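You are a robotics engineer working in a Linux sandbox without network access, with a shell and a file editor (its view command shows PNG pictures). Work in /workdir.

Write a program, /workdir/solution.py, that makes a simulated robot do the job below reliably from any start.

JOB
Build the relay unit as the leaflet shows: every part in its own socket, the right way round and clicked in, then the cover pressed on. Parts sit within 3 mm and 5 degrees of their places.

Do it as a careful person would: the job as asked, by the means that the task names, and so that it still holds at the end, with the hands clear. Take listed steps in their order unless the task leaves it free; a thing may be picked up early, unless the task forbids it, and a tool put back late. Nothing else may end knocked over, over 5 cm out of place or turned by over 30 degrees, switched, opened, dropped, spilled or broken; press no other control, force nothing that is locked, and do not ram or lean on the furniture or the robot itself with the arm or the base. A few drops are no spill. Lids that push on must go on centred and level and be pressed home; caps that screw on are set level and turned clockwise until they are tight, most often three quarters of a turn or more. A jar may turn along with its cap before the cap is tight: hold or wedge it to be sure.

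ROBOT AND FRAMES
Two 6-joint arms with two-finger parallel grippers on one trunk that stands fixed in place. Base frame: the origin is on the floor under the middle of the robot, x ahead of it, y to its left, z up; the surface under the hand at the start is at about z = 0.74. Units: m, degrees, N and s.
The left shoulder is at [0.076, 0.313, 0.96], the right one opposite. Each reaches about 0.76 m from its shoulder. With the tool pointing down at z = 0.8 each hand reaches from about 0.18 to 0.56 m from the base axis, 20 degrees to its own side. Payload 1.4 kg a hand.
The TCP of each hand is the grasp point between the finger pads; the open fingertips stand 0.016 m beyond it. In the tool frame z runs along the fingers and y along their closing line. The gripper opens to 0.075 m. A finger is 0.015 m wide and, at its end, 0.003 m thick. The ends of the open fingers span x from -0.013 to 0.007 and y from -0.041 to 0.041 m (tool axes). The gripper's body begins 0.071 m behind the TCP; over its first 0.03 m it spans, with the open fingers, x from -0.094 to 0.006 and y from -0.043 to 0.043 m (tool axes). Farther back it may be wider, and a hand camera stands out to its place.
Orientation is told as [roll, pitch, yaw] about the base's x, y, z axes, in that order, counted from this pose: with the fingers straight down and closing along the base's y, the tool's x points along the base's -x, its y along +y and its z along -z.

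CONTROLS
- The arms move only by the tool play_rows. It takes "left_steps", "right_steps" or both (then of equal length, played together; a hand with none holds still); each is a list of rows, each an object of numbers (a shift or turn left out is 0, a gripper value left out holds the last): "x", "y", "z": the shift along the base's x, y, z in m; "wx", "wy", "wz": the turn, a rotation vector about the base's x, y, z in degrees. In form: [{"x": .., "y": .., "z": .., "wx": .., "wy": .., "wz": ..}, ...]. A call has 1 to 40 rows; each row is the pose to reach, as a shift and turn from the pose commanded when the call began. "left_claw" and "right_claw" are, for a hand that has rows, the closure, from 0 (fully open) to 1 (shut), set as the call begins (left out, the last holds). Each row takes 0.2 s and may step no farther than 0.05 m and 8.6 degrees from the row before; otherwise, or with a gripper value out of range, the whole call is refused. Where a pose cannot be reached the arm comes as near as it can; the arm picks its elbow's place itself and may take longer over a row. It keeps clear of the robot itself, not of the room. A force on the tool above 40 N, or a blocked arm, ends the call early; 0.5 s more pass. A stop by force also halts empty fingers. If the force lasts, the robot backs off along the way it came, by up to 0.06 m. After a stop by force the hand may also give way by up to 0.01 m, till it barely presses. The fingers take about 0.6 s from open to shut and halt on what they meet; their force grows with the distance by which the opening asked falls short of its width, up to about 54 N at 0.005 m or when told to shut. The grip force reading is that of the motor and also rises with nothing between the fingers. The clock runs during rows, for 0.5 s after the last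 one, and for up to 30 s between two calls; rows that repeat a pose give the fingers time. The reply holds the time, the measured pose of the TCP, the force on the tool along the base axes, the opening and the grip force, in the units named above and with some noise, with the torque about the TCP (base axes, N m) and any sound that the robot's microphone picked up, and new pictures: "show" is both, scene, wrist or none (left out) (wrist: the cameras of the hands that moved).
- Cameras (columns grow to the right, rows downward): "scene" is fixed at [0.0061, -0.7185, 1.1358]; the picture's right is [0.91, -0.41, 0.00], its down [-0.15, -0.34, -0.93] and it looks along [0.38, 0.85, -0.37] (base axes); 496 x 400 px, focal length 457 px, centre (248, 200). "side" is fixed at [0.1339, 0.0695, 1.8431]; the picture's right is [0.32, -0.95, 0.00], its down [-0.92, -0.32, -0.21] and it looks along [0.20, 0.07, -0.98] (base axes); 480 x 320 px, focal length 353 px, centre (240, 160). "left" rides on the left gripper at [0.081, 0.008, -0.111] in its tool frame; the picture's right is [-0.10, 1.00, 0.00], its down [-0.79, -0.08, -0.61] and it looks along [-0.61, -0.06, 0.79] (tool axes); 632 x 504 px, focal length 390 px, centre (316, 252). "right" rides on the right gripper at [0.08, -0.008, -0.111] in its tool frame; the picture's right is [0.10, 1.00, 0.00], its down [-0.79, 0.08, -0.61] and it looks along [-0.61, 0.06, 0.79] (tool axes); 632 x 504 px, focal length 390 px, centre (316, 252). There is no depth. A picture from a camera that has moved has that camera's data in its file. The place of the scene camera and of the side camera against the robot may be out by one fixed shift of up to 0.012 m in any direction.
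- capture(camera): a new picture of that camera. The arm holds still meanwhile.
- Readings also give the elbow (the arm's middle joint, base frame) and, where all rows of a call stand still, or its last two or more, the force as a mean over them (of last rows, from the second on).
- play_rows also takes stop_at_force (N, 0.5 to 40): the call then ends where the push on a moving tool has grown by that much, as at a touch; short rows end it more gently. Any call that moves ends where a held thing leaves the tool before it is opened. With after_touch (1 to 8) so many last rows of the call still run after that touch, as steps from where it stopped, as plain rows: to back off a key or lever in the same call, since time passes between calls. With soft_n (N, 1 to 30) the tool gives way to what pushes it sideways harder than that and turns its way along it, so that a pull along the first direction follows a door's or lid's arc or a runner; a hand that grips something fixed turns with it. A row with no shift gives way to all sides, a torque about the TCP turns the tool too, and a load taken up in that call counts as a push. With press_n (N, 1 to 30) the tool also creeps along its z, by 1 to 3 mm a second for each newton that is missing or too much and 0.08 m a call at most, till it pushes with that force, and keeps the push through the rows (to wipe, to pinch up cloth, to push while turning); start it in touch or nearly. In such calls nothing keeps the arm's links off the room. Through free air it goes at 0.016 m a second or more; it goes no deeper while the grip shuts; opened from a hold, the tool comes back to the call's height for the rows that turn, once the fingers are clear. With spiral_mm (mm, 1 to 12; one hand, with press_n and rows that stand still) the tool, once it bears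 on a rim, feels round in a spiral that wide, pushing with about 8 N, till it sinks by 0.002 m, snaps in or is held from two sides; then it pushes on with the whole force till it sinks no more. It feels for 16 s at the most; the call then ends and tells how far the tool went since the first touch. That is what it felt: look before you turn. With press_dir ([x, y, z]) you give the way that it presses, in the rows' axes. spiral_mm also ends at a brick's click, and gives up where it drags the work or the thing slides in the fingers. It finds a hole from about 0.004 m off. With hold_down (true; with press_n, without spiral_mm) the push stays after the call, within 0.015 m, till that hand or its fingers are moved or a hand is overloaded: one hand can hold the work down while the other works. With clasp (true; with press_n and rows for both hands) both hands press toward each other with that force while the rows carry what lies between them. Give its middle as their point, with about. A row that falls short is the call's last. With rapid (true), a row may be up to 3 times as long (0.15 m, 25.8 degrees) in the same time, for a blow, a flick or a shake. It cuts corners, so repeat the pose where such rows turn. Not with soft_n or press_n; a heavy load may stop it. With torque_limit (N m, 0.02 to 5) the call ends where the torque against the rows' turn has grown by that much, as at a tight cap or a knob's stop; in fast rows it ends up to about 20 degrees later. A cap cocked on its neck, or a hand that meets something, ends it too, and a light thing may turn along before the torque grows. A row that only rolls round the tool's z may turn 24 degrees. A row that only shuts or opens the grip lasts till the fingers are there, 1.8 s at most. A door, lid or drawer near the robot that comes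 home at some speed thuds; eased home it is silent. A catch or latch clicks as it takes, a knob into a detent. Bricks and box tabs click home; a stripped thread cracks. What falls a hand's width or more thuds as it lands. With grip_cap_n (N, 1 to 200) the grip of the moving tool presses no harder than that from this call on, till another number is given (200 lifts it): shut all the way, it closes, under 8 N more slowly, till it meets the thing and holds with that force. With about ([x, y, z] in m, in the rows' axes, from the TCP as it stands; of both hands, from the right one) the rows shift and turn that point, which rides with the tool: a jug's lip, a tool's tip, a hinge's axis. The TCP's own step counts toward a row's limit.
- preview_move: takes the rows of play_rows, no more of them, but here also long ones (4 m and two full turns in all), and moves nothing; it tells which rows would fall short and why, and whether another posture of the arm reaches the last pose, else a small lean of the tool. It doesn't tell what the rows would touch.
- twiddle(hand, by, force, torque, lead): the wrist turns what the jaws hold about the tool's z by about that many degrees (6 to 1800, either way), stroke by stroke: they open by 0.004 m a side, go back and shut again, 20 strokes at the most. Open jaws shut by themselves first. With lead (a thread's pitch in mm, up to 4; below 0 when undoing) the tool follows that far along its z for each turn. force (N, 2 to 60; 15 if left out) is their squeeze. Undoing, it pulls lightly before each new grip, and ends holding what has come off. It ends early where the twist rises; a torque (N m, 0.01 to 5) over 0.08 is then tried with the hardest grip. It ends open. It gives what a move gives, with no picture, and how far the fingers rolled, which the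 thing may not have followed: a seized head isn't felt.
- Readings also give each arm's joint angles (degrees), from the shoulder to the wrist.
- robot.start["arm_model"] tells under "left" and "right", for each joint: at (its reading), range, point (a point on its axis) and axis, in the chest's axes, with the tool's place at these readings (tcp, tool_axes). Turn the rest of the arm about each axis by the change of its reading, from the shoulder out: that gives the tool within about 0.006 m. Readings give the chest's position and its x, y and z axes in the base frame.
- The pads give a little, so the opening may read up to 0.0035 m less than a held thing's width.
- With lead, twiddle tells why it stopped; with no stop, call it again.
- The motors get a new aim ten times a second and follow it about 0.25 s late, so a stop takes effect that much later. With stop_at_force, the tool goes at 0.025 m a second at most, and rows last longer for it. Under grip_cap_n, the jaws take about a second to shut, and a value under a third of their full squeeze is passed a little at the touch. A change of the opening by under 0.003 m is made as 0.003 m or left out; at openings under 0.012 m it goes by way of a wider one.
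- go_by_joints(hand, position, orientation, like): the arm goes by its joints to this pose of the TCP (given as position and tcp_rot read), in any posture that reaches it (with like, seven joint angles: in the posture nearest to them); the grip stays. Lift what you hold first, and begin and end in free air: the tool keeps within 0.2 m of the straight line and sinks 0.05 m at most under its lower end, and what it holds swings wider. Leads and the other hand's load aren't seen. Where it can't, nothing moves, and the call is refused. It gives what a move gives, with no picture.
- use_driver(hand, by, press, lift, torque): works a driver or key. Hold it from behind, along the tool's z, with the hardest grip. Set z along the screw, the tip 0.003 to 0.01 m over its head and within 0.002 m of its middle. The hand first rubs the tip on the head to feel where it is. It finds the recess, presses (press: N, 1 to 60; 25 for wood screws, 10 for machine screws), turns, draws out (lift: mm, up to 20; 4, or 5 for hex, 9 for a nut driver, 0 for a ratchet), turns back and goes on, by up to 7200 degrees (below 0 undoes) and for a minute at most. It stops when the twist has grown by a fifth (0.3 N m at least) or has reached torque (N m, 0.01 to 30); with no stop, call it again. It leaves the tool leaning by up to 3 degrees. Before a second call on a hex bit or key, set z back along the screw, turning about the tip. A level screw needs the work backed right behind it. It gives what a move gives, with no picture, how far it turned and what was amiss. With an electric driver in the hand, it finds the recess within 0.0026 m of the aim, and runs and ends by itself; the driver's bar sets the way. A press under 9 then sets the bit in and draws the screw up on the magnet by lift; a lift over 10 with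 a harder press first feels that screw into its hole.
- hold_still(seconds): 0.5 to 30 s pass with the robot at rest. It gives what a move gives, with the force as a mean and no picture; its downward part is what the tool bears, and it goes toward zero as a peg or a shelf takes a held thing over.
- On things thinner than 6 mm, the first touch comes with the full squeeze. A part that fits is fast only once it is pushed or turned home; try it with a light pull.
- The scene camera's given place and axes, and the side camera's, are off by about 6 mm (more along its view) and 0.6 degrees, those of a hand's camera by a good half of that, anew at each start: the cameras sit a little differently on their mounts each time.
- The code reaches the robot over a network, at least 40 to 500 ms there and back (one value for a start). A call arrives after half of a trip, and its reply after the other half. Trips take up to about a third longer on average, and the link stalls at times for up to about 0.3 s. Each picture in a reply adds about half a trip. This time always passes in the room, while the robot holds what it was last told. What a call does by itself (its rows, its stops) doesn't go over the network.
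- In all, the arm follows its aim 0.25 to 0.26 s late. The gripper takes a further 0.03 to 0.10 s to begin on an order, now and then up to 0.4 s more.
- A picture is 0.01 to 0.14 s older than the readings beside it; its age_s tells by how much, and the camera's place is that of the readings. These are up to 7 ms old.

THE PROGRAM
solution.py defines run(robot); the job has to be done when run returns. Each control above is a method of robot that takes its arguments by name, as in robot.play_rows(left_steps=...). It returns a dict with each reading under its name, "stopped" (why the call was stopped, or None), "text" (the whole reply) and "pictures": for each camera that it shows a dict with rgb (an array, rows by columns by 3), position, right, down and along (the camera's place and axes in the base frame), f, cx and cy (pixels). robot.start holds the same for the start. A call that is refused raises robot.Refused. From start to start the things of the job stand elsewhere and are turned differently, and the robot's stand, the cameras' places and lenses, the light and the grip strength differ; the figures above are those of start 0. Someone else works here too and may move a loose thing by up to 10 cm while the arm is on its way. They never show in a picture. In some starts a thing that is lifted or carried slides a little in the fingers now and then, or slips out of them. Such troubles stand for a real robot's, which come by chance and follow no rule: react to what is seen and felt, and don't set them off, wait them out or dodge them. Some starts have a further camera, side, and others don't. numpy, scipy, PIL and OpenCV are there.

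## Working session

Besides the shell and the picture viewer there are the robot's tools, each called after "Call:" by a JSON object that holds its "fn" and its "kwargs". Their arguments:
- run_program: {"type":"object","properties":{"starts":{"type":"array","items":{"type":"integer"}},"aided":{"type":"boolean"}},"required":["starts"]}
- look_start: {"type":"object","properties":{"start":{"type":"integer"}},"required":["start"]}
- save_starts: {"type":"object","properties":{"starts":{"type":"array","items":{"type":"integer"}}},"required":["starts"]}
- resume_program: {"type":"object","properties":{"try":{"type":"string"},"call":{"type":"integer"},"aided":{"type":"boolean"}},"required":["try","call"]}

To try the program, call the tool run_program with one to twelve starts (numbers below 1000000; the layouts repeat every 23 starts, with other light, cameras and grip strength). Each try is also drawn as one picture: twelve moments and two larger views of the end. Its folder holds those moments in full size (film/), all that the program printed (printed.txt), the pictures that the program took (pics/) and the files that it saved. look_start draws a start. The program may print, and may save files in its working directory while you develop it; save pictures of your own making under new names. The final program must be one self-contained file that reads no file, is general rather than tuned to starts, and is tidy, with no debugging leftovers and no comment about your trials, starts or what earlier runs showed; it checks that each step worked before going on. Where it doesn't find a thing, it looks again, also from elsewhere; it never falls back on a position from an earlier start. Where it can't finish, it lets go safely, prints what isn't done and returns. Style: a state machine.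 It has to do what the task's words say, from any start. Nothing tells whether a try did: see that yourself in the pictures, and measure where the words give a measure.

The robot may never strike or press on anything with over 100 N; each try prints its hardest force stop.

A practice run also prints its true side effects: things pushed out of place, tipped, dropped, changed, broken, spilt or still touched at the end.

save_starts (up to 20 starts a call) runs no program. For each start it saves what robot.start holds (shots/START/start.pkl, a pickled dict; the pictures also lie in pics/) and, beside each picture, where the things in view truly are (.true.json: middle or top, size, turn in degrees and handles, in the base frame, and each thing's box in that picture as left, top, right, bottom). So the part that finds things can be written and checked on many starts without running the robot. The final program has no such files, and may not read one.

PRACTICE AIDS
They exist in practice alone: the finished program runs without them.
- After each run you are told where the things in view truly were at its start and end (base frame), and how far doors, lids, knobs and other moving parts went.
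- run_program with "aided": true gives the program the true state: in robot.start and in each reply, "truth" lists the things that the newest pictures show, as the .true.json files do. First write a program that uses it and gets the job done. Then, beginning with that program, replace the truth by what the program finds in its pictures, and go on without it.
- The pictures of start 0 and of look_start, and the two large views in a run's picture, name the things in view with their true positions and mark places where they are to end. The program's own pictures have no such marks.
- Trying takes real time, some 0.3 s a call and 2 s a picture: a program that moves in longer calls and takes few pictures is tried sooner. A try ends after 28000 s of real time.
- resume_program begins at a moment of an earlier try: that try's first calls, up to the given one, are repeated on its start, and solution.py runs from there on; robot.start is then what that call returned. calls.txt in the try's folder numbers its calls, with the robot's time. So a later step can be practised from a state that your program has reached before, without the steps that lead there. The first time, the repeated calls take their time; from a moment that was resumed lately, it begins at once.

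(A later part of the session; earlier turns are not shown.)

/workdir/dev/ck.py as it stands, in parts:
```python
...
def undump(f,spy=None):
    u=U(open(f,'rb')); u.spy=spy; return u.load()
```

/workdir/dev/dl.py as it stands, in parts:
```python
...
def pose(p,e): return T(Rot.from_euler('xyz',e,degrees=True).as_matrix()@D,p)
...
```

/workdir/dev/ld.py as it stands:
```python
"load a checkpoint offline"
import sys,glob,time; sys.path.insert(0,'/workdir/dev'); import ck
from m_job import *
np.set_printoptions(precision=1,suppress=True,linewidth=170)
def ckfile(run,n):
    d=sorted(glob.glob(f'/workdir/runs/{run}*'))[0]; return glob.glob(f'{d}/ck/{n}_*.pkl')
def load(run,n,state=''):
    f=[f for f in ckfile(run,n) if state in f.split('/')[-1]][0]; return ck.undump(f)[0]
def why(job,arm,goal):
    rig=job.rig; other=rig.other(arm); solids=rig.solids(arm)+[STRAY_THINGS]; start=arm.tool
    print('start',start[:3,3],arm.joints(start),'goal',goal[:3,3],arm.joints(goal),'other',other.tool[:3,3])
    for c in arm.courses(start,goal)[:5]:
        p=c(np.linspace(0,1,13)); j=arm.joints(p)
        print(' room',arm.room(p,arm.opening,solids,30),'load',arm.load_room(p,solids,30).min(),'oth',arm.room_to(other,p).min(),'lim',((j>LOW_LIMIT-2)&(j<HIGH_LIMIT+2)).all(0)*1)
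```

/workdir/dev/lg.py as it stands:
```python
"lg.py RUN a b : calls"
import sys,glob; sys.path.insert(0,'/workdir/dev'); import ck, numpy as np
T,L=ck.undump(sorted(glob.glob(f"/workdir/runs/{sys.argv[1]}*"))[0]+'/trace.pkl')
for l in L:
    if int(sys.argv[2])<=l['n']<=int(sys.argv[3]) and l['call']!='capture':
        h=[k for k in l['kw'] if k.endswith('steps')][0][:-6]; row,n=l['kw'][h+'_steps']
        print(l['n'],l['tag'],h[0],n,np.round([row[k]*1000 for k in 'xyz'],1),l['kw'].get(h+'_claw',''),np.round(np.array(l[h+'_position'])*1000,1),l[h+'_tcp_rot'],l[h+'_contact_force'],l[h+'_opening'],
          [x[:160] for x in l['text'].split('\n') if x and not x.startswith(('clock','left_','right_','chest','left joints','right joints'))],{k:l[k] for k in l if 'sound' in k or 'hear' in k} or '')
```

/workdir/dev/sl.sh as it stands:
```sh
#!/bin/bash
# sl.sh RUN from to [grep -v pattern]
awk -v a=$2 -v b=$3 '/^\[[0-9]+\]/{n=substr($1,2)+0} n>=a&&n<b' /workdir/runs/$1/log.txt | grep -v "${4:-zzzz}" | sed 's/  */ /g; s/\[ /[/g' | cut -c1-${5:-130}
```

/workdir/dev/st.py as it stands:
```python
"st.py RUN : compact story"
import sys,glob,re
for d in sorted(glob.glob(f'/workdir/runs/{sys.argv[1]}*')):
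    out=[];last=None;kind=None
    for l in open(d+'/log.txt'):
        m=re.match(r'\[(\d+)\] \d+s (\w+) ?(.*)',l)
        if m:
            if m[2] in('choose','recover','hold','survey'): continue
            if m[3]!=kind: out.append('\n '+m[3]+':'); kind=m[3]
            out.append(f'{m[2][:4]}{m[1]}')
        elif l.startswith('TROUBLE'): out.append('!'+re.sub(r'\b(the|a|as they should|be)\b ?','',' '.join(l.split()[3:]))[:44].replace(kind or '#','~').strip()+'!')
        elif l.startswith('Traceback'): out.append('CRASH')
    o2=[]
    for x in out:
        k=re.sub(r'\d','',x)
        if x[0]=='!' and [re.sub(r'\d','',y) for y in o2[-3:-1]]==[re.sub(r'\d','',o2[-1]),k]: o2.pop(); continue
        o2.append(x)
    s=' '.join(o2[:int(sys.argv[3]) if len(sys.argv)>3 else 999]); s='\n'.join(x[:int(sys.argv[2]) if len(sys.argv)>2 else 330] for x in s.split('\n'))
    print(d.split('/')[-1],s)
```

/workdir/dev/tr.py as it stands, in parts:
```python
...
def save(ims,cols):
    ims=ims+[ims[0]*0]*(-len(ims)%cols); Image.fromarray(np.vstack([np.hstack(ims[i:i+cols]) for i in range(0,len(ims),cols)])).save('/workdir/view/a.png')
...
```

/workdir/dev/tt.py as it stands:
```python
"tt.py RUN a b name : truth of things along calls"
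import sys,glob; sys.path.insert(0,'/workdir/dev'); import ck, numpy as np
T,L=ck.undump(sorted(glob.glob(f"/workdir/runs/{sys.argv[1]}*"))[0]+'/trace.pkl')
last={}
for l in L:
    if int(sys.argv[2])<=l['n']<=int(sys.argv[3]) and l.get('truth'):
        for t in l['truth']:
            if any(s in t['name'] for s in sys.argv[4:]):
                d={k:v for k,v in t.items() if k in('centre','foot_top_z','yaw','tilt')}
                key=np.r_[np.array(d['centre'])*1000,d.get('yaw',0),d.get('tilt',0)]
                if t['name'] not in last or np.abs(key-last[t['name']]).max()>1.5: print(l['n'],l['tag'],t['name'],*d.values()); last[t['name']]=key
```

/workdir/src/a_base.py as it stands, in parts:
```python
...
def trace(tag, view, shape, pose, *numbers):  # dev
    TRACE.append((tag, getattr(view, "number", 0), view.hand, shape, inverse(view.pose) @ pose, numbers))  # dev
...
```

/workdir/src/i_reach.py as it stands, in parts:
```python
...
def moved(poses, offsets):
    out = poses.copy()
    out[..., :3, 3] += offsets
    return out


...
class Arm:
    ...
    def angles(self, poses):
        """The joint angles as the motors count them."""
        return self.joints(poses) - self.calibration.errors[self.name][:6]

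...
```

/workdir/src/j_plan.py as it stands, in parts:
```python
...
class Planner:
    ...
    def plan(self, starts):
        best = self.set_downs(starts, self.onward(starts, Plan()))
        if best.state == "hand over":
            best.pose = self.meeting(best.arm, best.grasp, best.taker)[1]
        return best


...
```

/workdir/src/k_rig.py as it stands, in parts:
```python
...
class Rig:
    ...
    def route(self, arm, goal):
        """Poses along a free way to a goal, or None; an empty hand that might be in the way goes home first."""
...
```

Call:
{"fn": "run_program", "kwargs": {"starts": [1,4,5,6,8,9,10,11], "aided": true}}

```text
start 1: the program ran to its end; ended at 1383 s after 879 calls; force stops 0; side effects: none; picture: runs/033_start1/film.png
truly, at the start (base frame, m): relay board middle [0.343, 0.224, 0.769], turned -97.0 degrees; orange relay middle [0.404, 0.448, 0.746], turned 36.0 degrees; red fuse middle [0.582, -0.049, 0.742], turned -61.0 degrees; terminal block middle [0.577, -0.273, 0.748], turned -138.0 degrees; blue relay middle [0.498, 0.286, 0.763], turned -94.0 degrees; yellow fuse middle [0.489, -0.355, 0.75], turned -113.0 degrees; terminal block middle [0.433, -0.249, 0.755], turned -74.0 degrees; blue relay middle [0.536, 0.236, 0.754], turned 93.0 degrees; blue fuse middle [0.476, -0.154, 0.747], turned 52.0 degrees; terminal block middle [0.329, -0.071, 0.748], turned 83.0 degrees; orange relay middle [0.501, 0.334, 0.763], turned -94.0 degrees; green fuse middle [0.572, 0.055, 0.742], turned -80.0 degrees; terminal block middle [0.573, -0.317, 0.747], turned -44.0 degrees; radio module middle [0.57, 0.32, 0.756], turned 79.0 degrees; heat sink middle [0.57, 0.156, 0.75], turned 109.0 degrees; clear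 cover middle [0.304, -0.269, 0.763], turned -115.0 degrees
truly, at the end (base frame, m): relay board middle [0.433, -0.001, 0.775], turned -90.0 degrees; orange relay middle [0.433, -0.073, 0.78], turned -90.0 degrees; red fuse middle [0.472, 0.071, 0.775], turned 90.0 degrees; terminal block middle [0.391, -0.073, 0.775], turned -90.0 degrees; blue relay middle [0.433, 0.04, 0.78], turned -90.0 degrees; terminal block middle [0.391, 0.071, 0.775], turned -90.0 degrees; blue relay middle [0.433, -0.042, 0.78], turned -90.0 degrees; blue fuse middle [0.472, -0.042, 0.775], turned 90.0 degrees; terminal block middle [0.391, 0.04, 0.775], turned -90.0 degrees; orange relay middle [0.433, 0.071, 0.78], turned -90.0 degrees; green fuse middle [0.472, -0.073, 0.775], turned 90.0 degrees; terminal block middle [0.391, -0.042, 0.775], turned -89.0 degrees; radio module middle [0.472, -0.001, 0.773], turned -90.0 degrees; heat sink middle [0.392, -0.001, 0.775], turned 89.0 degrees; clear cover middle [0.433, 0.0, 0.787], turned -90.0 degrees; board rest middle [0.331, 0.248, 0.748], turned -75.0 degrees
calls 879 troubles 11 left 0 767s

start 4: the program ran to its end; ended at 1020 s after 510 calls; force stops 0; side effects: none; picture: runs/033_start4/film.png
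truly, at the start (base frame, m): relay board middle [0.362, 0.248, 0.767], turned 170.0 degrees; orange relay middle [0.541, 0.41, 0.746], turned 64.0 degrees; red fuse middle [0.529, -0.237, 0.75], turned 171.0 degrees; terminal block middle [0.605, 0.134, 0.747], turned 2.0 degrees; blue relay middle [0.53, 0.217, 0.754], turned -45.0 degrees; yellow fuse middle [0.385, -0.126, 0.742], turned 104.0 degrees; terminal block middle [0.545, -0.307, 0.755], turned -78.0 degrees; blue relay middle [0.49, 0.2, 0.763], turned -92.0 degrees; blue fuse middle [0.597, -0.165, 0.75], turned -116.0 degrees; terminal block middle [0.721, -0.311, 0.747], turned -144.0 degrees; orange relay middle [0.661, 0.353, 0.746], turned -144.0 degrees; green fuse middle [0.766, -0.232, 0.742], turned -88.0 degrees; terminal block middle [0.446, -0.27, 0.747], turned -106.0 degrees; radio module middle [0.602, 0.216, 0.751], turned -69.0 degrees; heat sink middle [0.451, 0.139, 0.75], turned 175.0 degrees; clear cover middle [0.339, -0.297, 0.763], turned -86.0 degrees
truly, at the end (base frame, m): relay board middle [0.484, -0.001, 0.775], turned -90.0 degrees; orange relay middle [0.484, 0.071, 0.78], turned -90.0 degrees; red fuse middle [0.523, 0.071, 0.775], turned 90.0 degrees; terminal block middle [0.605, 0.134, 0.747], turned 2.0 degrees; blue relay middle [0.484, -0.042, 0.78], turned -91.0 degrees; yellow fuse middle [0.523, 0.04, 0.775], turned 90.0 degrees; terminal block middle [0.545, -0.307, 0.755], turned -78.0 degrees; blue relay middle [0.484, 0.04, 0.78], turned -90.0 degrees; blue fuse middle [0.523, -0.042, 0.775], turned 90.0 degrees; terminal block middle [0.721, -0.311, 0.747], turned -144.0 degrees; orange relay middle [0.484, -0.073, 0.78], turned -90.0 degrees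; green fuse middle [0.766, -0.232, 0.742], turned -88.0 degrees; terminal block middle [0.446, -0.27, 0.747], turned -106.0 degrees; radio module middle [0.602, 0.216, 0.751], turned -69.0 degrees; heat sink middle [0.451, 0.139, 0.75], turned 175.0 degrees; clear cover middle [0.339, -0.297, 0.763], turned -86.0 degrees
calls 510 troubles 14 left 8 543s

start 5: the program ran to its end; ended at 405 s after 205 calls; force stops 0; side effects: none; picture: runs/033_start5/film.png
truly, at the start (base frame, m): relay board middle [0.335, 0.208, 0.769], turned -74.0 degrees; orange relay middle [0.484, 0.343, 0.752], turned 85.0 degrees; red fuse middle [0.351, -0.159, 0.742], turned 127.0 degrees; terminal block middle [0.601, -0.092, 0.747], turned -107.0 degrees; blue relay middle [0.461, 0.207, 0.752], turned 175.0 degrees; yellow fuse middle [0.306, -0.144, 0.742], turned -47.0 degrees; terminal block middle [0.638, -0.063, 0.747], turned -30.0 degrees; blue relay middle [0.538, 0.109, 0.751], turned -88.0 degrees; blue fuse middle [0.538, -0.348, 0.75], turned 85.0 degrees; terminal block middle [0.713, -0.294, 0.747], turned 102.0 degrees; orange relay middle [0.51, 0.252, 0.763], turned -94.0 degrees; green fuse middle [0.611, -0.488, 0.742], turned -154.0 degrees; terminal block middle [0.426, -0.194, 0.747], turned -21.0 degrees; radio module middle [0.581, 0.135, 0.756], turned -100.0 degrees; heat sink middle [0.664, 0.252, 0.75], turned -99.0 degrees; clear cover middle [0.359, -0.432, 0.763], turned 0.0 degrees
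truly, at the end (base frame, m): relay board middle [0.335, 0.206, 0.769], turned -73.0 degrees; orange relay middle [0.484, 0.343, 0.752], turned 85.0 degrees; red fuse middle [0.351, -0.159, 0.742], turned 127.0 degrees; terminal block middle [0.601, -0.092, 0.747], turned -107.0 degrees; blue relay middle [0.461, 0.207, 0.752], turned 175.0 degrees; yellow fuse middle [0.306, -0.144, 0.742], turned -47.0 degrees; terminal block middle [0.638, -0.063, 0.747], turned -30.0 degrees; blue relay middle [0.538, 0.109, 0.751], turned -88.0 degrees; blue fuse middle [0.538, -0.348, 0.75], turned 85.0 degrees; terminal block middle [0.713, -0.294, 0.747], turned 102.0 degrees; orange relay middle [0.51, 0.252, 0.763], turned -94.0 degrees; green fuse middle [0.611, -0.488, 0.742], turned -154.0 degrees; terminal block middle [0.426, -0.194, 0.747], turned -21.0 degrees; radio module middle [0.581, 0.135, 0.756], turned -100.0 degrees; heat sink middle [0.664, 0.252, 0.75], turned -99.0 degrees; clear cover middle [0.359, -0.432, 0.763], turned 0.0 degrees
calls 205 troubles 15 left 16 228s

start 6: the program ran to its end; ended at 3964 s after 1845 calls; force stops 0; side effects: none; picture: runs/033_start6/film.png
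truly, at the start (base frame, m): relay board middle [0.333, 0.174, 0.769], turned 113.0 degrees; orange relay middle [0.478, 0.283, 0.753], turned -180.0 degrees; red fuse middle [0.561, -0.26, 0.75], turned -166.0 degrees; terminal block middle [0.422, -0.229, 0.747], turned -91.0 degrees; blue relay middle [0.479, 0.187, 0.753], turned -180.0 degrees; yellow fuse middle [0.464, -0.408, 0.742], turned -122.0 degrees; terminal block middle [0.565, -0.483, 0.747], turned 79.0 degrees; blue relay middle [0.563, 0.146, 0.754], turned -93.0 degrees; blue fuse middle [0.572, -0.363, 0.75], turned 77.0 degrees; terminal block middle [0.33, -0.181, 0.747], turned 64.0 degrees; orange relay middle [0.64, 0.223, 0.746], turned 65.0 degrees; green fuse middle [0.623, -0.433, 0.742], turned 159.0 degrees; terminal block middle [0.545, -0.409, 0.755], turned -134.0 degrees; radio module middle [0.628, 0.261, 0.749], turned -180.0 degrees; heat sink middle [0.588, 0.082, 0.75], turned -48.0 degrees; clear cover middle [0.363, -0.363, 0.763], turned -94.0 degrees
truly, at the end (base frame, m): relay board middle [0.483, -0.051, 0.775], turned -90.0 degrees; orange relay middle [0.483, 0.021, 0.78], turned -90.0 degrees; red fuse middle [0.522, 0.021, 0.775], turned 90.0 degrees; terminal block middle [0.441, 0.021, 0.775], turned -90.0 degrees; blue relay middle [0.483, -0.01, 0.78], turned -90.0 degrees; yellow fuse middle [0.522, -0.01, 0.775], turned -90.0 degrees; terminal block middle [0.441, -0.123, 0.775], turned -90.0 degrees; blue relay middle [0.483, -0.092, 0.78], turned -90.0 degrees; blue fuse middle [0.522, -0.092, 0.775], turned 90.0 degrees; terminal block middle [0.441, -0.092, 0.775], turned -89.0 degrees; orange relay middle [0.483, -0.123, 0.78], turned -90.0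 degrees; green fuse middle [0.522, -0.123, 0.775], turned -90.0 degrees; terminal block middle [0.441, -0.01, 0.775], turned -91.0 degrees; radio module middle [0.628, 0.261, 0.749], turned -178.0 degrees; heat sink middle [0.442, -0.051, 0.775], turned -90.0 degrees; clear cover middle [0.363, -0.363, 0.763], turned -94.0 degrees
calls 1845 troubles 15 left 2 2155s

start 8: the program ran to its end; ended at 1742 s after 757 calls; force stops 0; side effects: none; picture: runs/033_start8/film.png
truly, at the start (base frame, m): relay board middle [0.313, 0.434, 0.768], turned 101.0 degrees; orange relay middle [0.439, 0.442, 0.746], turned -68.0 degrees; red fuse middle [0.304, 0.107, 0.742], turned 26.0 degrees; terminal block middle [0.44, -0.188, 0.755], turned -16.0 degrees; blue relay middle [0.497, 0.321, 0.754], turned 149.0 degrees; yellow fuse middle [0.583, -0.016, 0.742], turned -148.0 degrees; terminal block middle [0.307, -0.07, 0.747], turned 139.0 degrees; blue relay middle [0.587, 0.116, 0.746], turned -113.0 degrees; blue fuse middle [0.349, -0.078, 0.749], turned 142.0 degrees; terminal block middle [0.333, 0.013, 0.747], turned -147.0 degrees; orange relay middle [0.714, 0.319, 0.746], turned -8.0 degrees; green fuse middle [0.519, -0.371, 0.742], turned 85.0 degrees; terminal block middle [0.617, -0.261, 0.747], turned 44.0 degrees; radio module middle [0.598, 0.312, 0.748], turned 117.0 degrees; heat sink middle [0.472, 0.179, 0.755], turned 81.0 degrees; clear cover middle [0.311, -0.272, 0.763], turned -112.0 degrees
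truly, at the end (base frame, m): relay board middle [0.432, 0.05, 0.775], turned -90.0 degrees; orange relay middle [0.432, 0.122, 0.78], turned -90.0 degrees; red fuse middle [0.471, 0.122, 0.775], turned -90.0 degrees; terminal block middle [0.44, -0.188, 0.755], turned -16.0 degrees; blue relay middle [0.432, 0.091, 0.78], turned -90.0 degrees; yellow fuse middle [0.471, 0.091, 0.775], turned 90.0 degrees; terminal block middle [0.307, -0.07, 0.747], turned 139.0 degrees; blue relay middle [0.432, 0.009, 0.78], turned -90.0 degrees; blue fuse middle [0.357, -0.1, 0.742], turned 38.0 degrees; terminal block middle [0.333, 0.013, 0.747], turned -147.0 degrees; orange relay middle [0.432, -0.022, 0.78], turned -90.0 degrees; green fuse middle [0.519, -0.371, 0.742], turned 85.0 degrees; terminal block middle [0.617, -0.261, 0.747], turned 44.0 degrees; radio module middle [0.598, 0.312, 0.748], turned 117.0 degrees; heat sink middle [0.472, 0.179, 0.755], turned 81.0 degrees; clear cover middle [0.293, -0.291, 0.763], turned -110.0 degrees
calls 757 troubles 0 left 9 750s

start 9: the program ran to its end; ended at 617 s after 427 calls; force stops 0; side effects: none; picture: runs/033_start9/film.png
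truly, at the start (base frame, m): relay board middle [0.36, 0.32, 0.766], turned 175.0 degrees; orange relay middle [0.756, 0.422, 0.746], turned 103.0 degrees; red fuse middle [0.747, -0.31, 0.742], turned 60.0 degrees; terminal block middle [0.357, -0.067, 0.747], turned 33.0 degrees; blue relay middle [0.612, 0.296, 0.754], turned 166.0 degrees; yellow fuse middle [0.396, -0.13, 0.742], turned 127.0 degrees; terminal block middle [0.545, -0.253, 0.755], turned 90.0 degrees; blue relay middle [0.639, 0.219, 0.754], turned -158.0 degrees; blue fuse middle [0.702, -0.244, 0.742], turned 72.0 degrees; terminal block middle [0.673, -0.348, 0.747], turned 169.0 degrees; orange relay middle [0.516, 0.323, 0.751], turned 161.0 degrees; green fuse middle [0.534, -0.173, 0.75], turned -134.0 degrees; terminal block middle [0.521, -0.095, 0.748], turned 170.0 degrees; radio module middle [0.687, 0.337, 0.748], turned -170.0 degrees; heat sink middle [0.362, 0.15, 0.75], turned 163.0 degrees; clear cover middle [0.383, -0.301, 0.763], turned -79.0 degrees
truly, at the end (base frame, m): relay board middle [0.534, 0.054, 0.778], turned -90.0 degrees; orange relay middle [0.756, 0.422, 0.746], turned 103.0 degrees; red fuse middle [0.747, -0.31, 0.742], turned 60.0 degrees; terminal block middle [0.357, -0.067, 0.747], turned 33.0 degrees; blue relay middle [0.612, 0.296, 0.754], turned 166.0 degrees; yellow fuse middle [0.396, -0.13, 0.742], turned 127.0 degrees; terminal block middle [0.545, -0.253, 0.755], turned 90.0 degrees; blue relay middle [0.639, 0.219, 0.754], turned -158.0 degrees; blue fuse middle [0.702, -0.244, 0.742], turned 72.0 degrees; terminal block middle [0.673, -0.348, 0.747], turned 169.0 degrees; orange relay middle [0.516, 0.323, 0.751], turned 161.0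 degrees; green fuse middle [0.534, -0.173, 0.75], turned -134.0 degrees; terminal block middle [0.521, -0.095, 0.748], turned 170.0 degrees; radio module middle [0.687, 0.337, 0.748], turned -170.0 degrees; heat sink middle [0.362, 0.15, 0.75], turned 163.0 degrees; clear cover middle [0.383, -0.301, 0.763], turned -79.0 degrees
calls 427 troubles 10 left 16 423s

start 10: the program ran to its end; ended at 359 s after 231 calls; force stops 0; side effects: none; picture: runs/033_start10/film.png
truly, at the start (base frame, m): relay board middle [0.401, 0.278, 0.766], turned -13.0 degrees; orange relay middle [0.64, 0.474, 0.746], turned 176.0 degrees; red fuse middle [0.399, 0.026, 0.742], turned -114.0 degrees; terminal block middle [0.335, 0.094, 0.747], turned 11.0 degrees; blue relay middle [0.57, 0.291, 0.763], turned -90.0 degrees; yellow fuse middle [0.357, -0.014, 0.742], turned -83.0 degrees; terminal block middle [0.624, -0.104, 0.755], turned 61.0 degrees; blue relay middle [0.671, 0.165, 0.746], turned -28.0 degrees; blue fuse middle [0.516, -0.214, 0.742], turned 168.0 degrees; terminal block middle [0.438, -0.002, 0.748], turned 104.0 degrees; orange relay middle [0.623, 0.326, 0.754], turned -89.0 degrees; green fuse middle [0.563, -0.218, 0.746], turned -122.0 degrees; terminal block middle [0.772, -0.342, 0.747], turned -22.0 degrees; radio module middle [0.669, 0.059, 0.748], turned 172.0 degrees; heat sink middle [0.761, 0.358, 0.75], turned 145.0 degrees; clear cover middle [0.429, -0.345, 0.763], turned -91.0 degrees
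truly, at the end (base frame, m): relay board middle [0.401, 0.28, 0.767], turned -12.0 degrees; orange relay middle [0.64, 0.474, 0.746], turned 176.0 degrees; red fuse middle [0.399, 0.026, 0.742], turned -114.0 degrees; terminal block middle [0.335, 0.094, 0.747], turned 11.0 degrees; blue relay middle [0.57, 0.291, 0.763], turned -90.0 degrees; yellow fuse middle [0.357, -0.014, 0.742], turned -83.0 degrees; terminal block middle [0.624, -0.104, 0.755], turned 61.0 degrees; blue relay middle [0.671, 0.165, 0.746], turned -28.0 degrees; blue fuse middle [0.516, -0.214, 0.742], turned 168.0 degrees; terminal block middle [0.438, -0.002, 0.748], turned 104.0 degrees; orange relay middle [0.623, 0.326, 0.754], turned -89.0 degrees; green fuse middle [0.563, -0.218, 0.746], turned -122.0 degrees; terminal block middle [0.772, -0.342, 0.747], turned -22.0 degrees; radio module middle [0.669, 0.059, 0.748], turned 172.0 degrees; heat sink middle [0.761, 0.358, 0.75], turned 145.0 degrees; clear cover middle [0.429, -0.345, 0.763], turned -91.0 degrees
calls 231 troubles 16 left 16 260s

start 11: the program ran to its end; ended at 101 s after 62 calls; force stops 0; side effects: none; picture: runs/033_start11/film.png
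truly, at the start (base frame, m): relay board middle [0.326, 0.154, 0.765], turned 91.0 degrees; orange relay middle [0.742, 0.327, 0.746], turned -168.0 degrees; red fuse middle [0.59, -0.182, 0.742], turned -21.0 degrees; terminal block middle [0.361, -0.083, 0.747], turned 61.0 degrees; blue relay middle [0.645, 0.139, 0.746], turned -169.0 degrees; yellow fuse middle [0.619, -0.259, 0.75], turned 59.0 degrees; terminal block middle [0.714, -0.292, 0.747], turned 28.0 degrees; blue relay middle [0.588, 0.098, 0.751], turned -90.0 degrees; blue fuse middle [0.478, -0.361, 0.742], turned -149.0 degrees; terminal block middle [0.557, -0.276, 0.755], turned 33.0 degrees; orange relay middle [0.688, 0.235, 0.746], turned 133.0 degrees; green fuse middle [0.586, -0.126, 0.742], turned -61.0 degrees; terminal block middle [0.394, -0.434, 0.747], turned 159.0 degrees; radio module middle [0.506, 0.332, 0.751], turned 48.0 degrees; heat sink middle [0.298, -0.068, 0.75], turned 30.0 degrees; clear cover middle [0.36, -0.288, 0.763], turned 82.0 degrees
truly, at the end (base frame, m): relay board middle [0.326, 0.154, 0.765], turned 91.0 degrees; orange relay middle [0.742, 0.327, 0.746], turned -168.0 degrees; red fuse middle [0.59, -0.182, 0.742], turned -21.0 degrees; terminal block middle [0.361, -0.083, 0.747], turned 61.0 degrees; blue relay middle [0.645, 0.139, 0.746], turned -169.0 degrees; yellow fuse middle [0.619, -0.259, 0.75], turned 59.0 degrees; terminal block middle [0.714, -0.292, 0.747], turned 28.0 degrees; blue relay middle [0.588, 0.098, 0.751], turned -90.0 degrees; blue fuse middle [0.478, -0.361, 0.742], turned -149.0 degrees; terminal block middle [0.557, -0.276, 0.755], turned 33.0 degrees; orange relay middle [0.688, 0.235, 0.746], turned 133.0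 degrees; terminal block middle [0.394, -0.434, 0.747], turned 159.0 degrees; radio module middle [0.506, 0.332, 0.751], turned 48.0 degrees; heat sink middle [0.298, -0.068, 0.75], turned 30.0 degrees; clear cover middle [0.36, -0.288, 0.763], turned 82.0 degrees; board rest middle [0.382, 0.254, 0.748], turned -88.0 degrees
calls 62 troubles 14 left 16 103s
```

```bash
cd /workdir; python dev/st.py 033 300
```

```text
033_start1 
 board: insp32 pick34 inse45 push55 rele57 
 orange relay: insp61 pick64 inse76 push90 rele93 
 blue relay: insp96 pick98 inse110 push136 rele139 insp142 pick146 hand157 inse182 push195 rele198 
 orange relay: insp201 pick204 hand217 inse237 push246 rele249 
 red fuse: insp252 pick257 drag257 !there is no way to take ~! insp259 pick265 set_274 insp280 pick282 hand295 inse312 push324 rele327 
 yellow fuse: insp330 pick335 hand346 inse365 push373 rele376 
 blue fuse: insp379 pick384 set_393 insp399 pick402 hand412 inse434 push446 rele449 
 green fuse: insp452 pick455 put_464 sear468 insp471 pick476 hand489 inse512 push526 rele529 
 terminal block: insp532 pick536 hand547 inse564 push576 rele579 insp582 pick588 hand600 inse628 push637 rele640 insp643 pick646 hand655 inse674 push684 rele687 insp690 pick695 hand704 inse726 push736 rele738 
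 heat sink: insp741 pick743 inse756 push764 rele767 
 radio module: insp770 pick774 inse788 !unit is not where it was! set_794 !left arm was stopped: out of reach! !left arm was stopped: out of reach! !left arm was stopped: out of reach! insp816 pick819 inse830 push842 rele845 
 cover: insp848 pick850 inse861 push869 rele874 
 : fini877
033_start10 
 board: insp31 pick33 inse44 push58 inse63 !nest is not where it was! put_77 set_77 insp83 pick85 inse95 !nest is not where it was! inse100 !left arm was stopped: out of reach! !left arm was stopped: out of reach! !left arm was stopped: out of reach! put_130 set_130 insp136 pick138 inse149 !nest is 
033_start11 
 board: insp32 pick34 drag34 !there is no way to take ~! insp34 pick36 drag36 !there is no way to take ~! insp36 pick38 drag38 !there is no way to take ~! insp38 pick40 drag40 !there is no way to take ~! insp40 pick42 drag42 !there is no way to take ~! insp42 pick44 drag44 !there is no way to take ~
033_start4 
 board: insp31 pick33 inse44 push52 rele54 
 orange relay: insp58 pick60 hand71 inse97 push109 rele112 
 blue relay: insp115 pick118 inse129 push139 rele142 insp145 pick147 hand158 inse181 push188 rele191 
 orange relay: insp194 pick200 hand209 inse231 push256 rele259 
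 red fuse: insp262 pick266 hand277 inse300 push309 rele312 
 yellow fuse: insp315 pick322 hand331 inse353 push363 rele366 
 blue fuse: insp369 pick374 put_389 sear393 insp395 pick401 hand411 inse436 push444 rele447 
 green fuse: insp450 pick453 drag453 !there is no way to take ~! insp455 pick457 drag457 !there is no way to take ~! insp459 pick461 drag461 !there is no way to take ~! insp463 pick465 drag465 !there is no way to take ~! insp467 pick469 drag469 !there is no way to take ~! insp471 pick473 drag473 !th
033_start5 
 board: insp31 pick33 inse44 !nest is not where it was! put_58 set_58 insp64 pick66 inse78 !nest is not where it was! put_92 set_92 insp98 pick102 inse114 !nest is not where it was! put_128 set_128 insp134 pick136 inse146 !nest is not where it was! put_160 set_160 insp166 pick170 inse183 !nest is no
033_start6 
 board: insp32 pick34 inse44 push61 rele63 !~ does not lie in nest! insp69 pick72 inse87 push101 rele103 
 orange relay: insp107 pick110 hand119 inse145 push160 rele163 
 blue relay: insp166 pick169 hand180 inse200 push209 rele212 insp215 pick218 hand231 inse257 push267 rele270 
 orange relay: insp273 pick278 hand291 inse319 push334 rele337 
 red fuse: insp340 sear342 insp344 pick348 hand360 inse376 push384 rele387 
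 yellow fuse: insp390 pick395 hand408 inse434 push442 rele445 
 blue fuse: insp448 pick453 put_462 sear467 insp469 pick474 hand483 inse502 push518 rele521 
 green fuse: insp524 pick528 put_541 sear545 insp547 pick556 hand569 inse592 push600 rele603 
 terminal block: insp606 pick608 hand617 inse637 push645 rele648 insp651 pick656 hand673 inse701 push713 rele716 insp719 pick724 set_735 insp741 pick746 hand757 inse778 push794 rele797 insp800 pick804 set_818 insp824 pick829 hand842 inse875 push887 rele890 
 heat sink: insp893 insp905 insp907 pick909 inse920 push928 rele931 
 radio module: sear934 !no ~ is in sight!
033_start8 
 board: insp31 pick33 inse44 push55 rele57 
 orange relay: insp61 pick63 hand74 inse94 push107 rele110 
 blue relay: insp113 pick118 set_127 insp133 pick136 hand145 inse165 push173 rele176 insp179 pick181 hand192 inse212 push218 rele221 
 orange relay: insp224 pick227 drag227 insp237 insp239 pick241 set_252 insp258 pick261 hand278 inse297 push313 rele316 
 red fuse: insp319 pick327 hand340 inse366 push374 rele377 
 yellow fuse: insp380 pick384 set_393 insp399 pick404 hand414 inse436 push446 rele449 
 blue fuse: insp452 pick467 drag467 insp480 pick484 drag484 insp495 pick501 drag501 insp512 pick517 drag517 insp528 pick533 drag533 insp543 pick550 drag550 insp561 pick566 drag566 insp576 pick582 drag582 insp592 pick598 drag598 insp609 pick614 drag614 insp625 pick630 drag630 insp641 pick647 drag647 
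033_start9 
 board: insp31 pick33 inse44 push78 rele80 !~ does not lie in nest! insp86 pick88 inse101 !nest is not where it was! inse122 push136 inse141 !left arm was stopped: out of reach! put_159 set_159 insp165 pick167 inse178 !nest is not where it was! put_182 set_182 insp188 pick190 inse202 !left arm was s
```

```bash
cd /workdir; dev/sl.sh 033_start5 31 60 zzz 110 | head -30;  dev/sl.sh 033_start10 44 76 "held\|close in" 110 | head -30; python dev/tr.py 033_start5 46 z=500 full=1; cp view/a.png view/b.png; python dev/tr.py 033_start10 46 z=500 full=1; cp view/a.png view/c.png;python dev/tr.py 033_start9 103 z=500 full=1; python -c "
from PIL import Image;import numpy as np
Image.fromarray(np.hstack([np.array(Image.open('/workdir/view/'+f))[:400] for f in('b.png','c.png','a.png')])).save('/workdir/view/a.png')"
```

```text
[31] 92s choose board
[31] 92s inspect board
 thing board 0.89 [0.8 0.3 -0.8 0.1 -0.5 -0.1]
[33] 96s pick board
 plan left insert 3.44 tilt 30.00 grasp 0.46 23.90 0.00
 thing board 0.84 [-2.6 1.4 -0.6 -0.1 0.4 0.1]
 thing board 0.80 [0.9 -0.7 0.3 -0.1 0.5 -0.3]
 close in 24 [-2.4 -2.3 -0.9] 3.21 0.51
 thing board 0.80 [0.1 -0.1 -0.3 -0.1 0.4 0. ]
 close in 24 [0.2 -0.2 1.3] 0.60 0.09
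 down [0.3 -0.9 0.2] 0.00
 gripped 23.50 of 23.90 off [-0.8 0.1 0.3 0. -0.1 0. ]
[43] 103s hold board
 held 0.75 [0. -0.1 0. 0.1 -0.5 0. ]
 plan left insert 2.05
[44] 104s insert board
 held 0.73 [-0. -0. -0. -0. -0. 0.]
 thing nest 0.00 [-0. -0.4 -0.2 -0. 0.1 -0.1]
TROUBLE 46 insert the nest is not where it was
[46] 106s recover board
[48] 107s hold board
 held 0.73 [0. -0. 0. -0. 0. -0.]
 plan left insert 4.52
[49] 108s insert board
 held 0.73 [-0. -0. -0. -0. -0. -0.]
 thing nest 0.00 [0. 0. 0. 0. 0. 0.]
TROUBLE 51 insert the nest is not where it was
[51] 110s recover board
[53] 111s hold board
 held 0.72 [-0. -0. 0. -0. 0. -0.]
[44] 65s insert board
 thing nest 0.86 [1.6 -1.7 0.1 -0.6 0.1 -0. ]
 thing nest 0.90 [0.1 0.5 -0.7 -0. -0.1 -0. ]
 thing nest 0.88 [1.2 0.6 -1.8 -0.5 -0.2 -0.1]
 thing nest 0.77 [1.2 -0.1 0.4 0.1 0.1 0.1]
 thing nest 0.77 [1.5 0.1 0.4 0. 0.4 0.1]
 thing nest 0.78 [0. -0.2 0.9 0.3 -0.1 -0. ]
 thing nest 0.78 [-0.2 -1.4 1. -0.7 1. 0.5]
 lowered [0.7 1.1 8. 1.1 -1.5 -0.4] 1.69 [6.3 -2.1 1.8] 0
[58] 79s push board
 thing nest 0.75 [0.8 -1.5 -0.4 0.1 0.4 -0. ]
 leant [-0.5 1.1 5.9 0.5 -2.2 -0.2] [-2.9 1.9 6.7]
[62] 82s hold board
 plan left insert 1.58
[63] 83s insert board
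 thing nest 0.41 [-3.1 -0.6 0.4 0.5 -0.3 -0.4]
TROUBLE 65 insert the nest is not where it was
[65] 85s recover board
[67] 86s hold board
 plan left insert 3.53
[68] 87s insert board
 thing nest 0.33 [-0.7 -0.3 1.9 0.7 0. 0.2]
TROUBLE 70 insert the nest is not where it was
[70] 89s recover board
[72] 90s hold board
 plan left insert 5.97
[73] 91s insert board
 thing nest 0.33 [0. -0.8 3. 0.9 -0.1 0.3]
TROUBLE 75 insert the nest is not where it was
[75] 93s recover board
```

View /workdir/view/a.png

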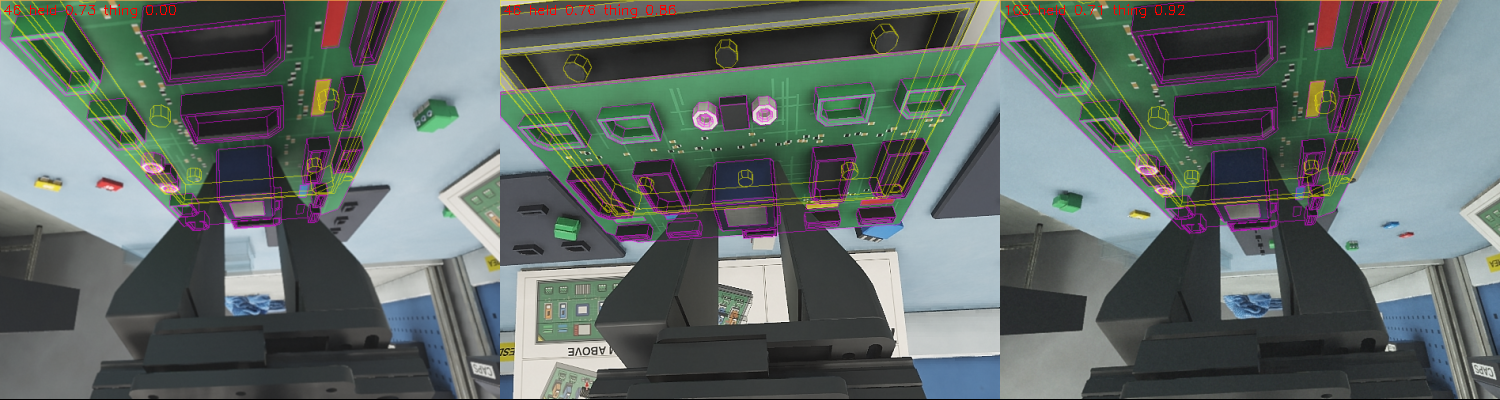

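```bash
cd /workdir; dev/sl.sh 033_start1 774 816 "zzz" 110 | head -40; python dev/lg.py 033_start1 794 812 | cut -c1-330; python dev/tr.py 033_start1 790 z=630 full=1
```

```text
[774] 696s pick radio module
 plan left insert 4.40 tilt 15.00 grasp 1.12 19.30 0.00
 thing radio module 0.86 [-5. -0.8 -0. 1. -1.2 0.6]
 thing radio module 0.85 [-1.4 0.2 0. 1. -0.9 -0.4]
 close in 14 [-1. -0.8 -1.7] 1.45 0.42
 thing radio module 0.84 [-0.2 0.1 0.3 0.6 -0.9 0.1]
 close in 14 [-0.9 -1.7 0.2] 1.92 0.31
 thing radio module 0.84 [-0.4 0.1 0. 0.6 -0.8 0.1]
 close in 14 [-0.7 -0.8 -1. ] 1.16 0.37
 down [0.1 -0.1 -0.5] 0.00
 gripped 18.80 of 19.30 off [0.2 -0.2 0.5 -0.2 0.1 0.1]
[787] 702s hold radio module
 held 0.77 [2.7 -0. -2.3 0.1 2.7 -0.6]
 plan left insert 2.52
[788] 703s insert radio module
 held 0.77 [0.4 0.1 -0.7 0. -0.5 0.6]
 thing unit 0.24 [0.9 -0.4 -3.5 0.1 -0.4 0.8]
TROUBLE 791 insert the unit is not where it was
[791] 707s recover radio module
[793] 708s hold radio module
 held 0.77 [-1.1 0.1 -1. -0.3 19.2 -0.1]
 plan left set down 6.33
[794] 709s set_down radio module
 held 0.76 [2.4 0.4 -3.7 0.3 17.5 -0.2]
TROUBLE 800 set_down the left arm was stopped: out of reach
[800] 712s recover radio module
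TROUBLE 802 recover the left arm was stopped: out of reach
[802] 713s recover radio module
TROUBLE 804 recover the left arm was stopped: out of reach
[804] 714s recover radio module
TROUBLE 806 recover the left arm was stopped: out of reach
[806] 714s recover radio module
TROUBLE 808 recover the left arm was stopped: out of reach
[808] 715s recover radio module
TROUBLE 810 recover the left arm was stopped: out of reach
[810] 715s recover radio module
TROUBLE 812 recover the left arm was stopped: out of reach
[812] 716s recover radio module
TROUBLE 814 recover the left arm was stopped: out of reach
[814] 716s recover radio module
795 set_down l 11 [-198.7    3.2  -58.2]  [273.7  20.8 795.3] [-1.6, 9.7, -59.7] [-3.7, 5.5, -1.1] 0.0188 [] 
797 set_down l 11 [ 3.1 -4.  -8.3]  [281.4  10.  793.9] [-1.5, 24.6, -59.8] [-0.4, -1.1, 0.0] 0.0188 [] 
798 set_down l 7 [ -2.1   2.9 -16.1]  [279.4  10.9 784.5] [-1.3, 25.3, -59.7] [1.0, -1.5, 2.8] 0.0188 [] 
799 set_down l 1 [0. 0. 0.] 0.556 [278.3  12.7 778.2] [-1.3, 26.1, -59.8] [-0.5, 0.6, 1.4] 0.0336 [] 
800 set_down l 6 [ 0.8 -2.1 36.1]  [278.5  12.1 802.5] [-1.2, 26.4, -59.7] [1.6, -2.2, -0.8] 0.0336 ['left hand out of reach, approached as far as the arm can: row 5 (row 5: joint 4 at its end (1 is at the shoulder); short by 0.006 m and 0.0 degrees)'] 
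801 recover l 4 [ 0. -0.  0.]  [278.5  12.1 802.5] [-1.3, 26.4, -59.7] [1.6, -1.3, -0.8] 0.0336 [] 
802 recover l 7 [15.2  0.8 34.9]  [279.   13.5 808.5] [-1.4, 25.9, -59.6] [-0.3, -2.7, -0.7] 0.0336 ['left hand out of reach, approached as far as the arm can: row 2 (row 2: joint 4 at its end (1 is at the shoulder); short by 0.008 m and 0.0 degrees)'] 
803 recover l 4 [-0.  0.  0.]  [279.   13.6 808.5] [-1.4, 25.9, -59.6] [0.9, -1.1, -0.2] 0.0336 [] 
804 recover l 7 [15.2  0.9 34.9]  [279.9  14.7 812.8] [-1.3, 25.7, -59.7] [2.7, -2.7, -0.3] 0.0336 ['left hand out of reach, approached as far as the arm can: row 2 (row 2: joint 4 at its end (1 is at the shoulder); short by 0.007 m and 0.0 degrees)'] 
805 recover l 4 [ 0. -0. -0.]  [279.9  14.7 812.8] [-1.3, 25.7, -59.7] [1.1, -1.1, -0.6] 0.0336 [] 
806 recover l 7 [15.2  0.8 34.9]  [281.9  16.7 818. ] [-1.3, 25.6, -59.6] [-0.8, -0.6, -0.5] 0.0336 ['left hand out of reach, approached as far as the arm can: row 2 (row 2: joint 4 at its end (1 is at the shoulder); short by 0.008 m and 0.0 degrees)'] 
807 recover l 4 [-0. -0. -0.]  [281.9  16.7 818. ] [-1.3, 25.5, -59.6] [-0.7, -0.7, -0.8] 0.0336 [] 
808 recover l 7 [15.2  0.8 34.9]  [284.1  18.7 822.1] [-1.4, 25.1, -59.6] [1.8, -2.0, -0.6] 0.0336 ['left hand out of reach, approached as far as the arm can: row 2 (row 2: joint 4 at its end (1 is at the shoulder); short by 0.007 m and 0.0 degrees)'] 
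809 recover l 4 [-0.  0.  0.]  [284.1  18.7 822. ] [-1.4, 25.1, -59.6] [1.0, -1.7, -1.2] 0.0336 [] 
810 recover l 7 [15.2  0.7 34.8]  [285.2  20.2 828.3] [-0.9, 24.4, -59.8] [1.3, -0.5, -1.2] 0.0336 ['left hand out of reach, approached as far as the arm can: row 2 (row 2: joint 4 at its end (1 is at the shoulder); short by 0.008 m and 0.0 degrees)'] 
811 recover l 4 [0. 0. 0.]  [285.2  20.2 828.3] [-0.9, 24.4, -59.8] [1.1, -0.2, -0.9] 0.0336 [] 
812 recover l 7 [15.2  0.7 34.9]  [286.4  21.5 832.8] [-1.1, 23.9, -59.8] [0.7, -1.5, 0.0] 0.0336 ['left hand out of reach, approached as far as the arm can: row 2 (row 2: joint 4 at its end (1 is at the shoulder); short by 0.009 m and 0.0 degrees)'] 
```

View /workdir/view/a.png

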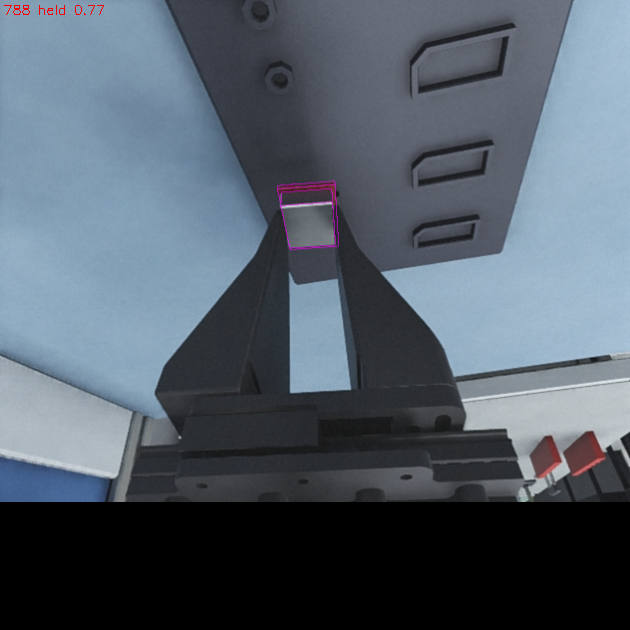

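```bash
cd /workdir; python dev/tr.py 033_start1 791 z=600 full=1; cp view/a.png view/b.png; python dev/tr.py 033_start1 788 791 794 796 z=300 tag=held m=15 c=2;  python -c "
from PIL import Image;import numpy as np
Image.fromarray(np.hstack([np.array(Image.open('/workdir/view/'+f)) for f in('b.png','a.png')])).save('/workdir/view/a.png')"; python dev/tt.py 033_start1 784 800 radio; python dev/lg.py 033_start1 788 793 | cut -c1-200
```

```text
784 pick radio module [0.569, 0.32, 0.756] 79.0 0 [0.748, 0.763]
787 pick radio module [0.565, 0.32, 0.776] 79.0 1 [0.769, 0.784]
789 insert radio module [0.494, 0.062, 0.837] -58.0 7 [0.827, 0.847]
790 insert radio module [0.457, 0.012, 0.789] -90.0 6 [0.779, 0.798]
792 recover radio module [0.473, -0.001, 0.803] -90.0 2 [0.795, 0.812]
793 recover radio module [0.475, -0.003, 0.84] -90.0 2 [0.832, 0.849]
794 hold radio module [0.473, -0.001, 0.837] -90.0 3 [0.829, 0.846]
795 set_down radio module [0.269, 0.019, 0.766] -59.0 23 [0.752, 0.78]
796 set_down radio module [0.271, 0.016, 0.767] -59.0 22 [0.753, 0.781]
797 set_down radio module [0.276, 0.011, 0.763] -59.0 37 [0.746, 0.78]
798 set_down radio module [0.274, 0.012, 0.754] -59.0 38 [0.737, 0.771]
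799 set_down radio module [0.258, 0.021, 0.748] -55.0 0 [0.74, 0.755]
789 insert l 24 [ -72.6 -239.    58. ]  [494.1  69.2 860.2] [-3.0, -6.1, -58.5] [-7.0, 3.4, -0.5] 0.0188 [] 
790 insert l 8 [-17.5 -58.3 -37.5]  [477.8   8.7 829.7] [-1.3, -11.5, -89.8] [-11.2, 7.9, -1.3] 0.0188 [] 
792 recover l 4 [ 1.2 -0.5  3.7]  [476.9  10.3 825.7] [-2.2, -11.3, -89.7] [-11.1, 6.5, -0.9] 0.0188 [] 
793 recover l 7 [-0.7  2.  31.1]  [477.8   9.7 861. ] [-2.2, -11.3, -89.7] [1.8, -0.9, 1.2] 0.0188 [] 
```

View /workdir/view/a.png

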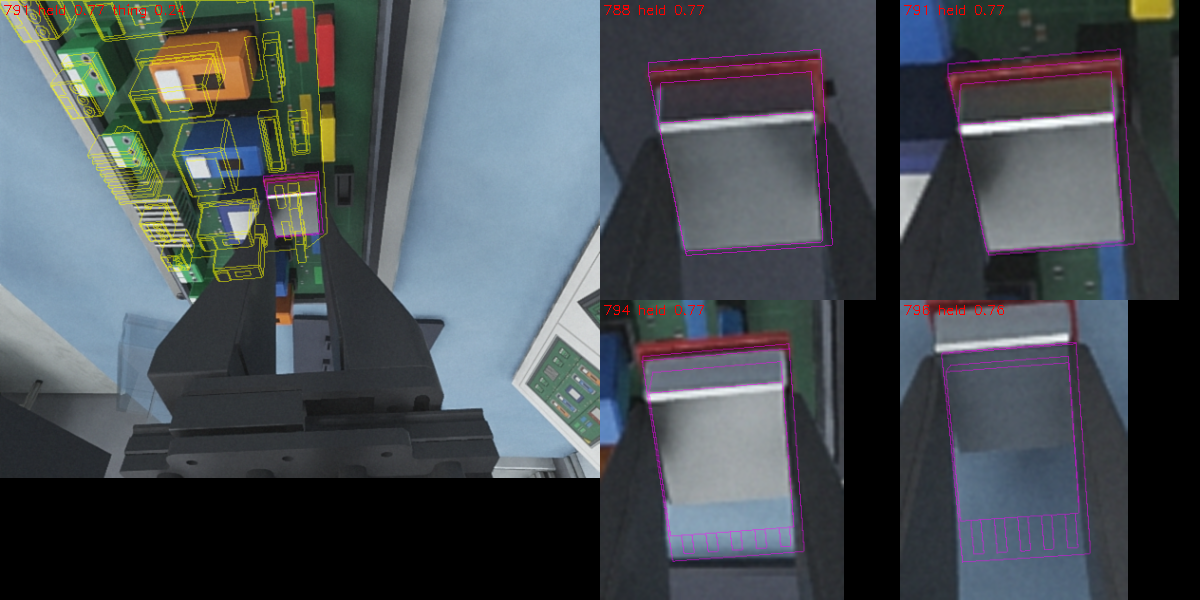

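```bash
cd /workdir/dev; python - <<'E'
from ld import *
T,L=ck.undump('/workdir/runs/033_start1/trace.pkl')
for l in L:
    if l['n'] in (787,789,790,791,792,793,794,795,831,832,833,834): print(l['n'],l['clock'],l['left_joint angles'],l['left_contact_force'],l['left_ft_torque'],[t['centre'] for t in l.get('truth',[]) if 'radio' in t['name']])
j=load('033_start1',788,'insert'); a=j.plan.arm; g=moved(j.plan.pose@a.grasp.pose,30*UP); print(g[:3,3],a.angles(g),a.angles(a.tool)); ps=j.rig.route(a,g); print(len(ps)); print(np.array([np.r_[p[:3,3],a.angles(p)] for p in ps[::3]]))
E
```

```text
787 1243.2 [-0.8, 67.4, 0.0, 40.7, 72.4, 104.9, 77.3] [0.4, 0.6, -0.8] [-0.03, -0.03, -0.02] [[0.565, 0.32, 0.776]]
789 1249.0 [28.7, 68.3, 0.0, 24.8, 83.0, 84.4, -29.8] [-7.0, 3.4, -0.5] [-0.01, -0.09, 0.02] [[0.494, 0.062, 0.837]]
790 1251.2 [35.5, 64.6, 0.0, 38.7, 70.9, 79.9, -53.9] [-11.2, 7.9, -1.3] [-0.02, -0.06, 0.04] [[0.457, 0.012, 0.789]]Traceback (most recent call last):
  File "<stdin>", line 4, in <module>
KeyError: 'clock'
```

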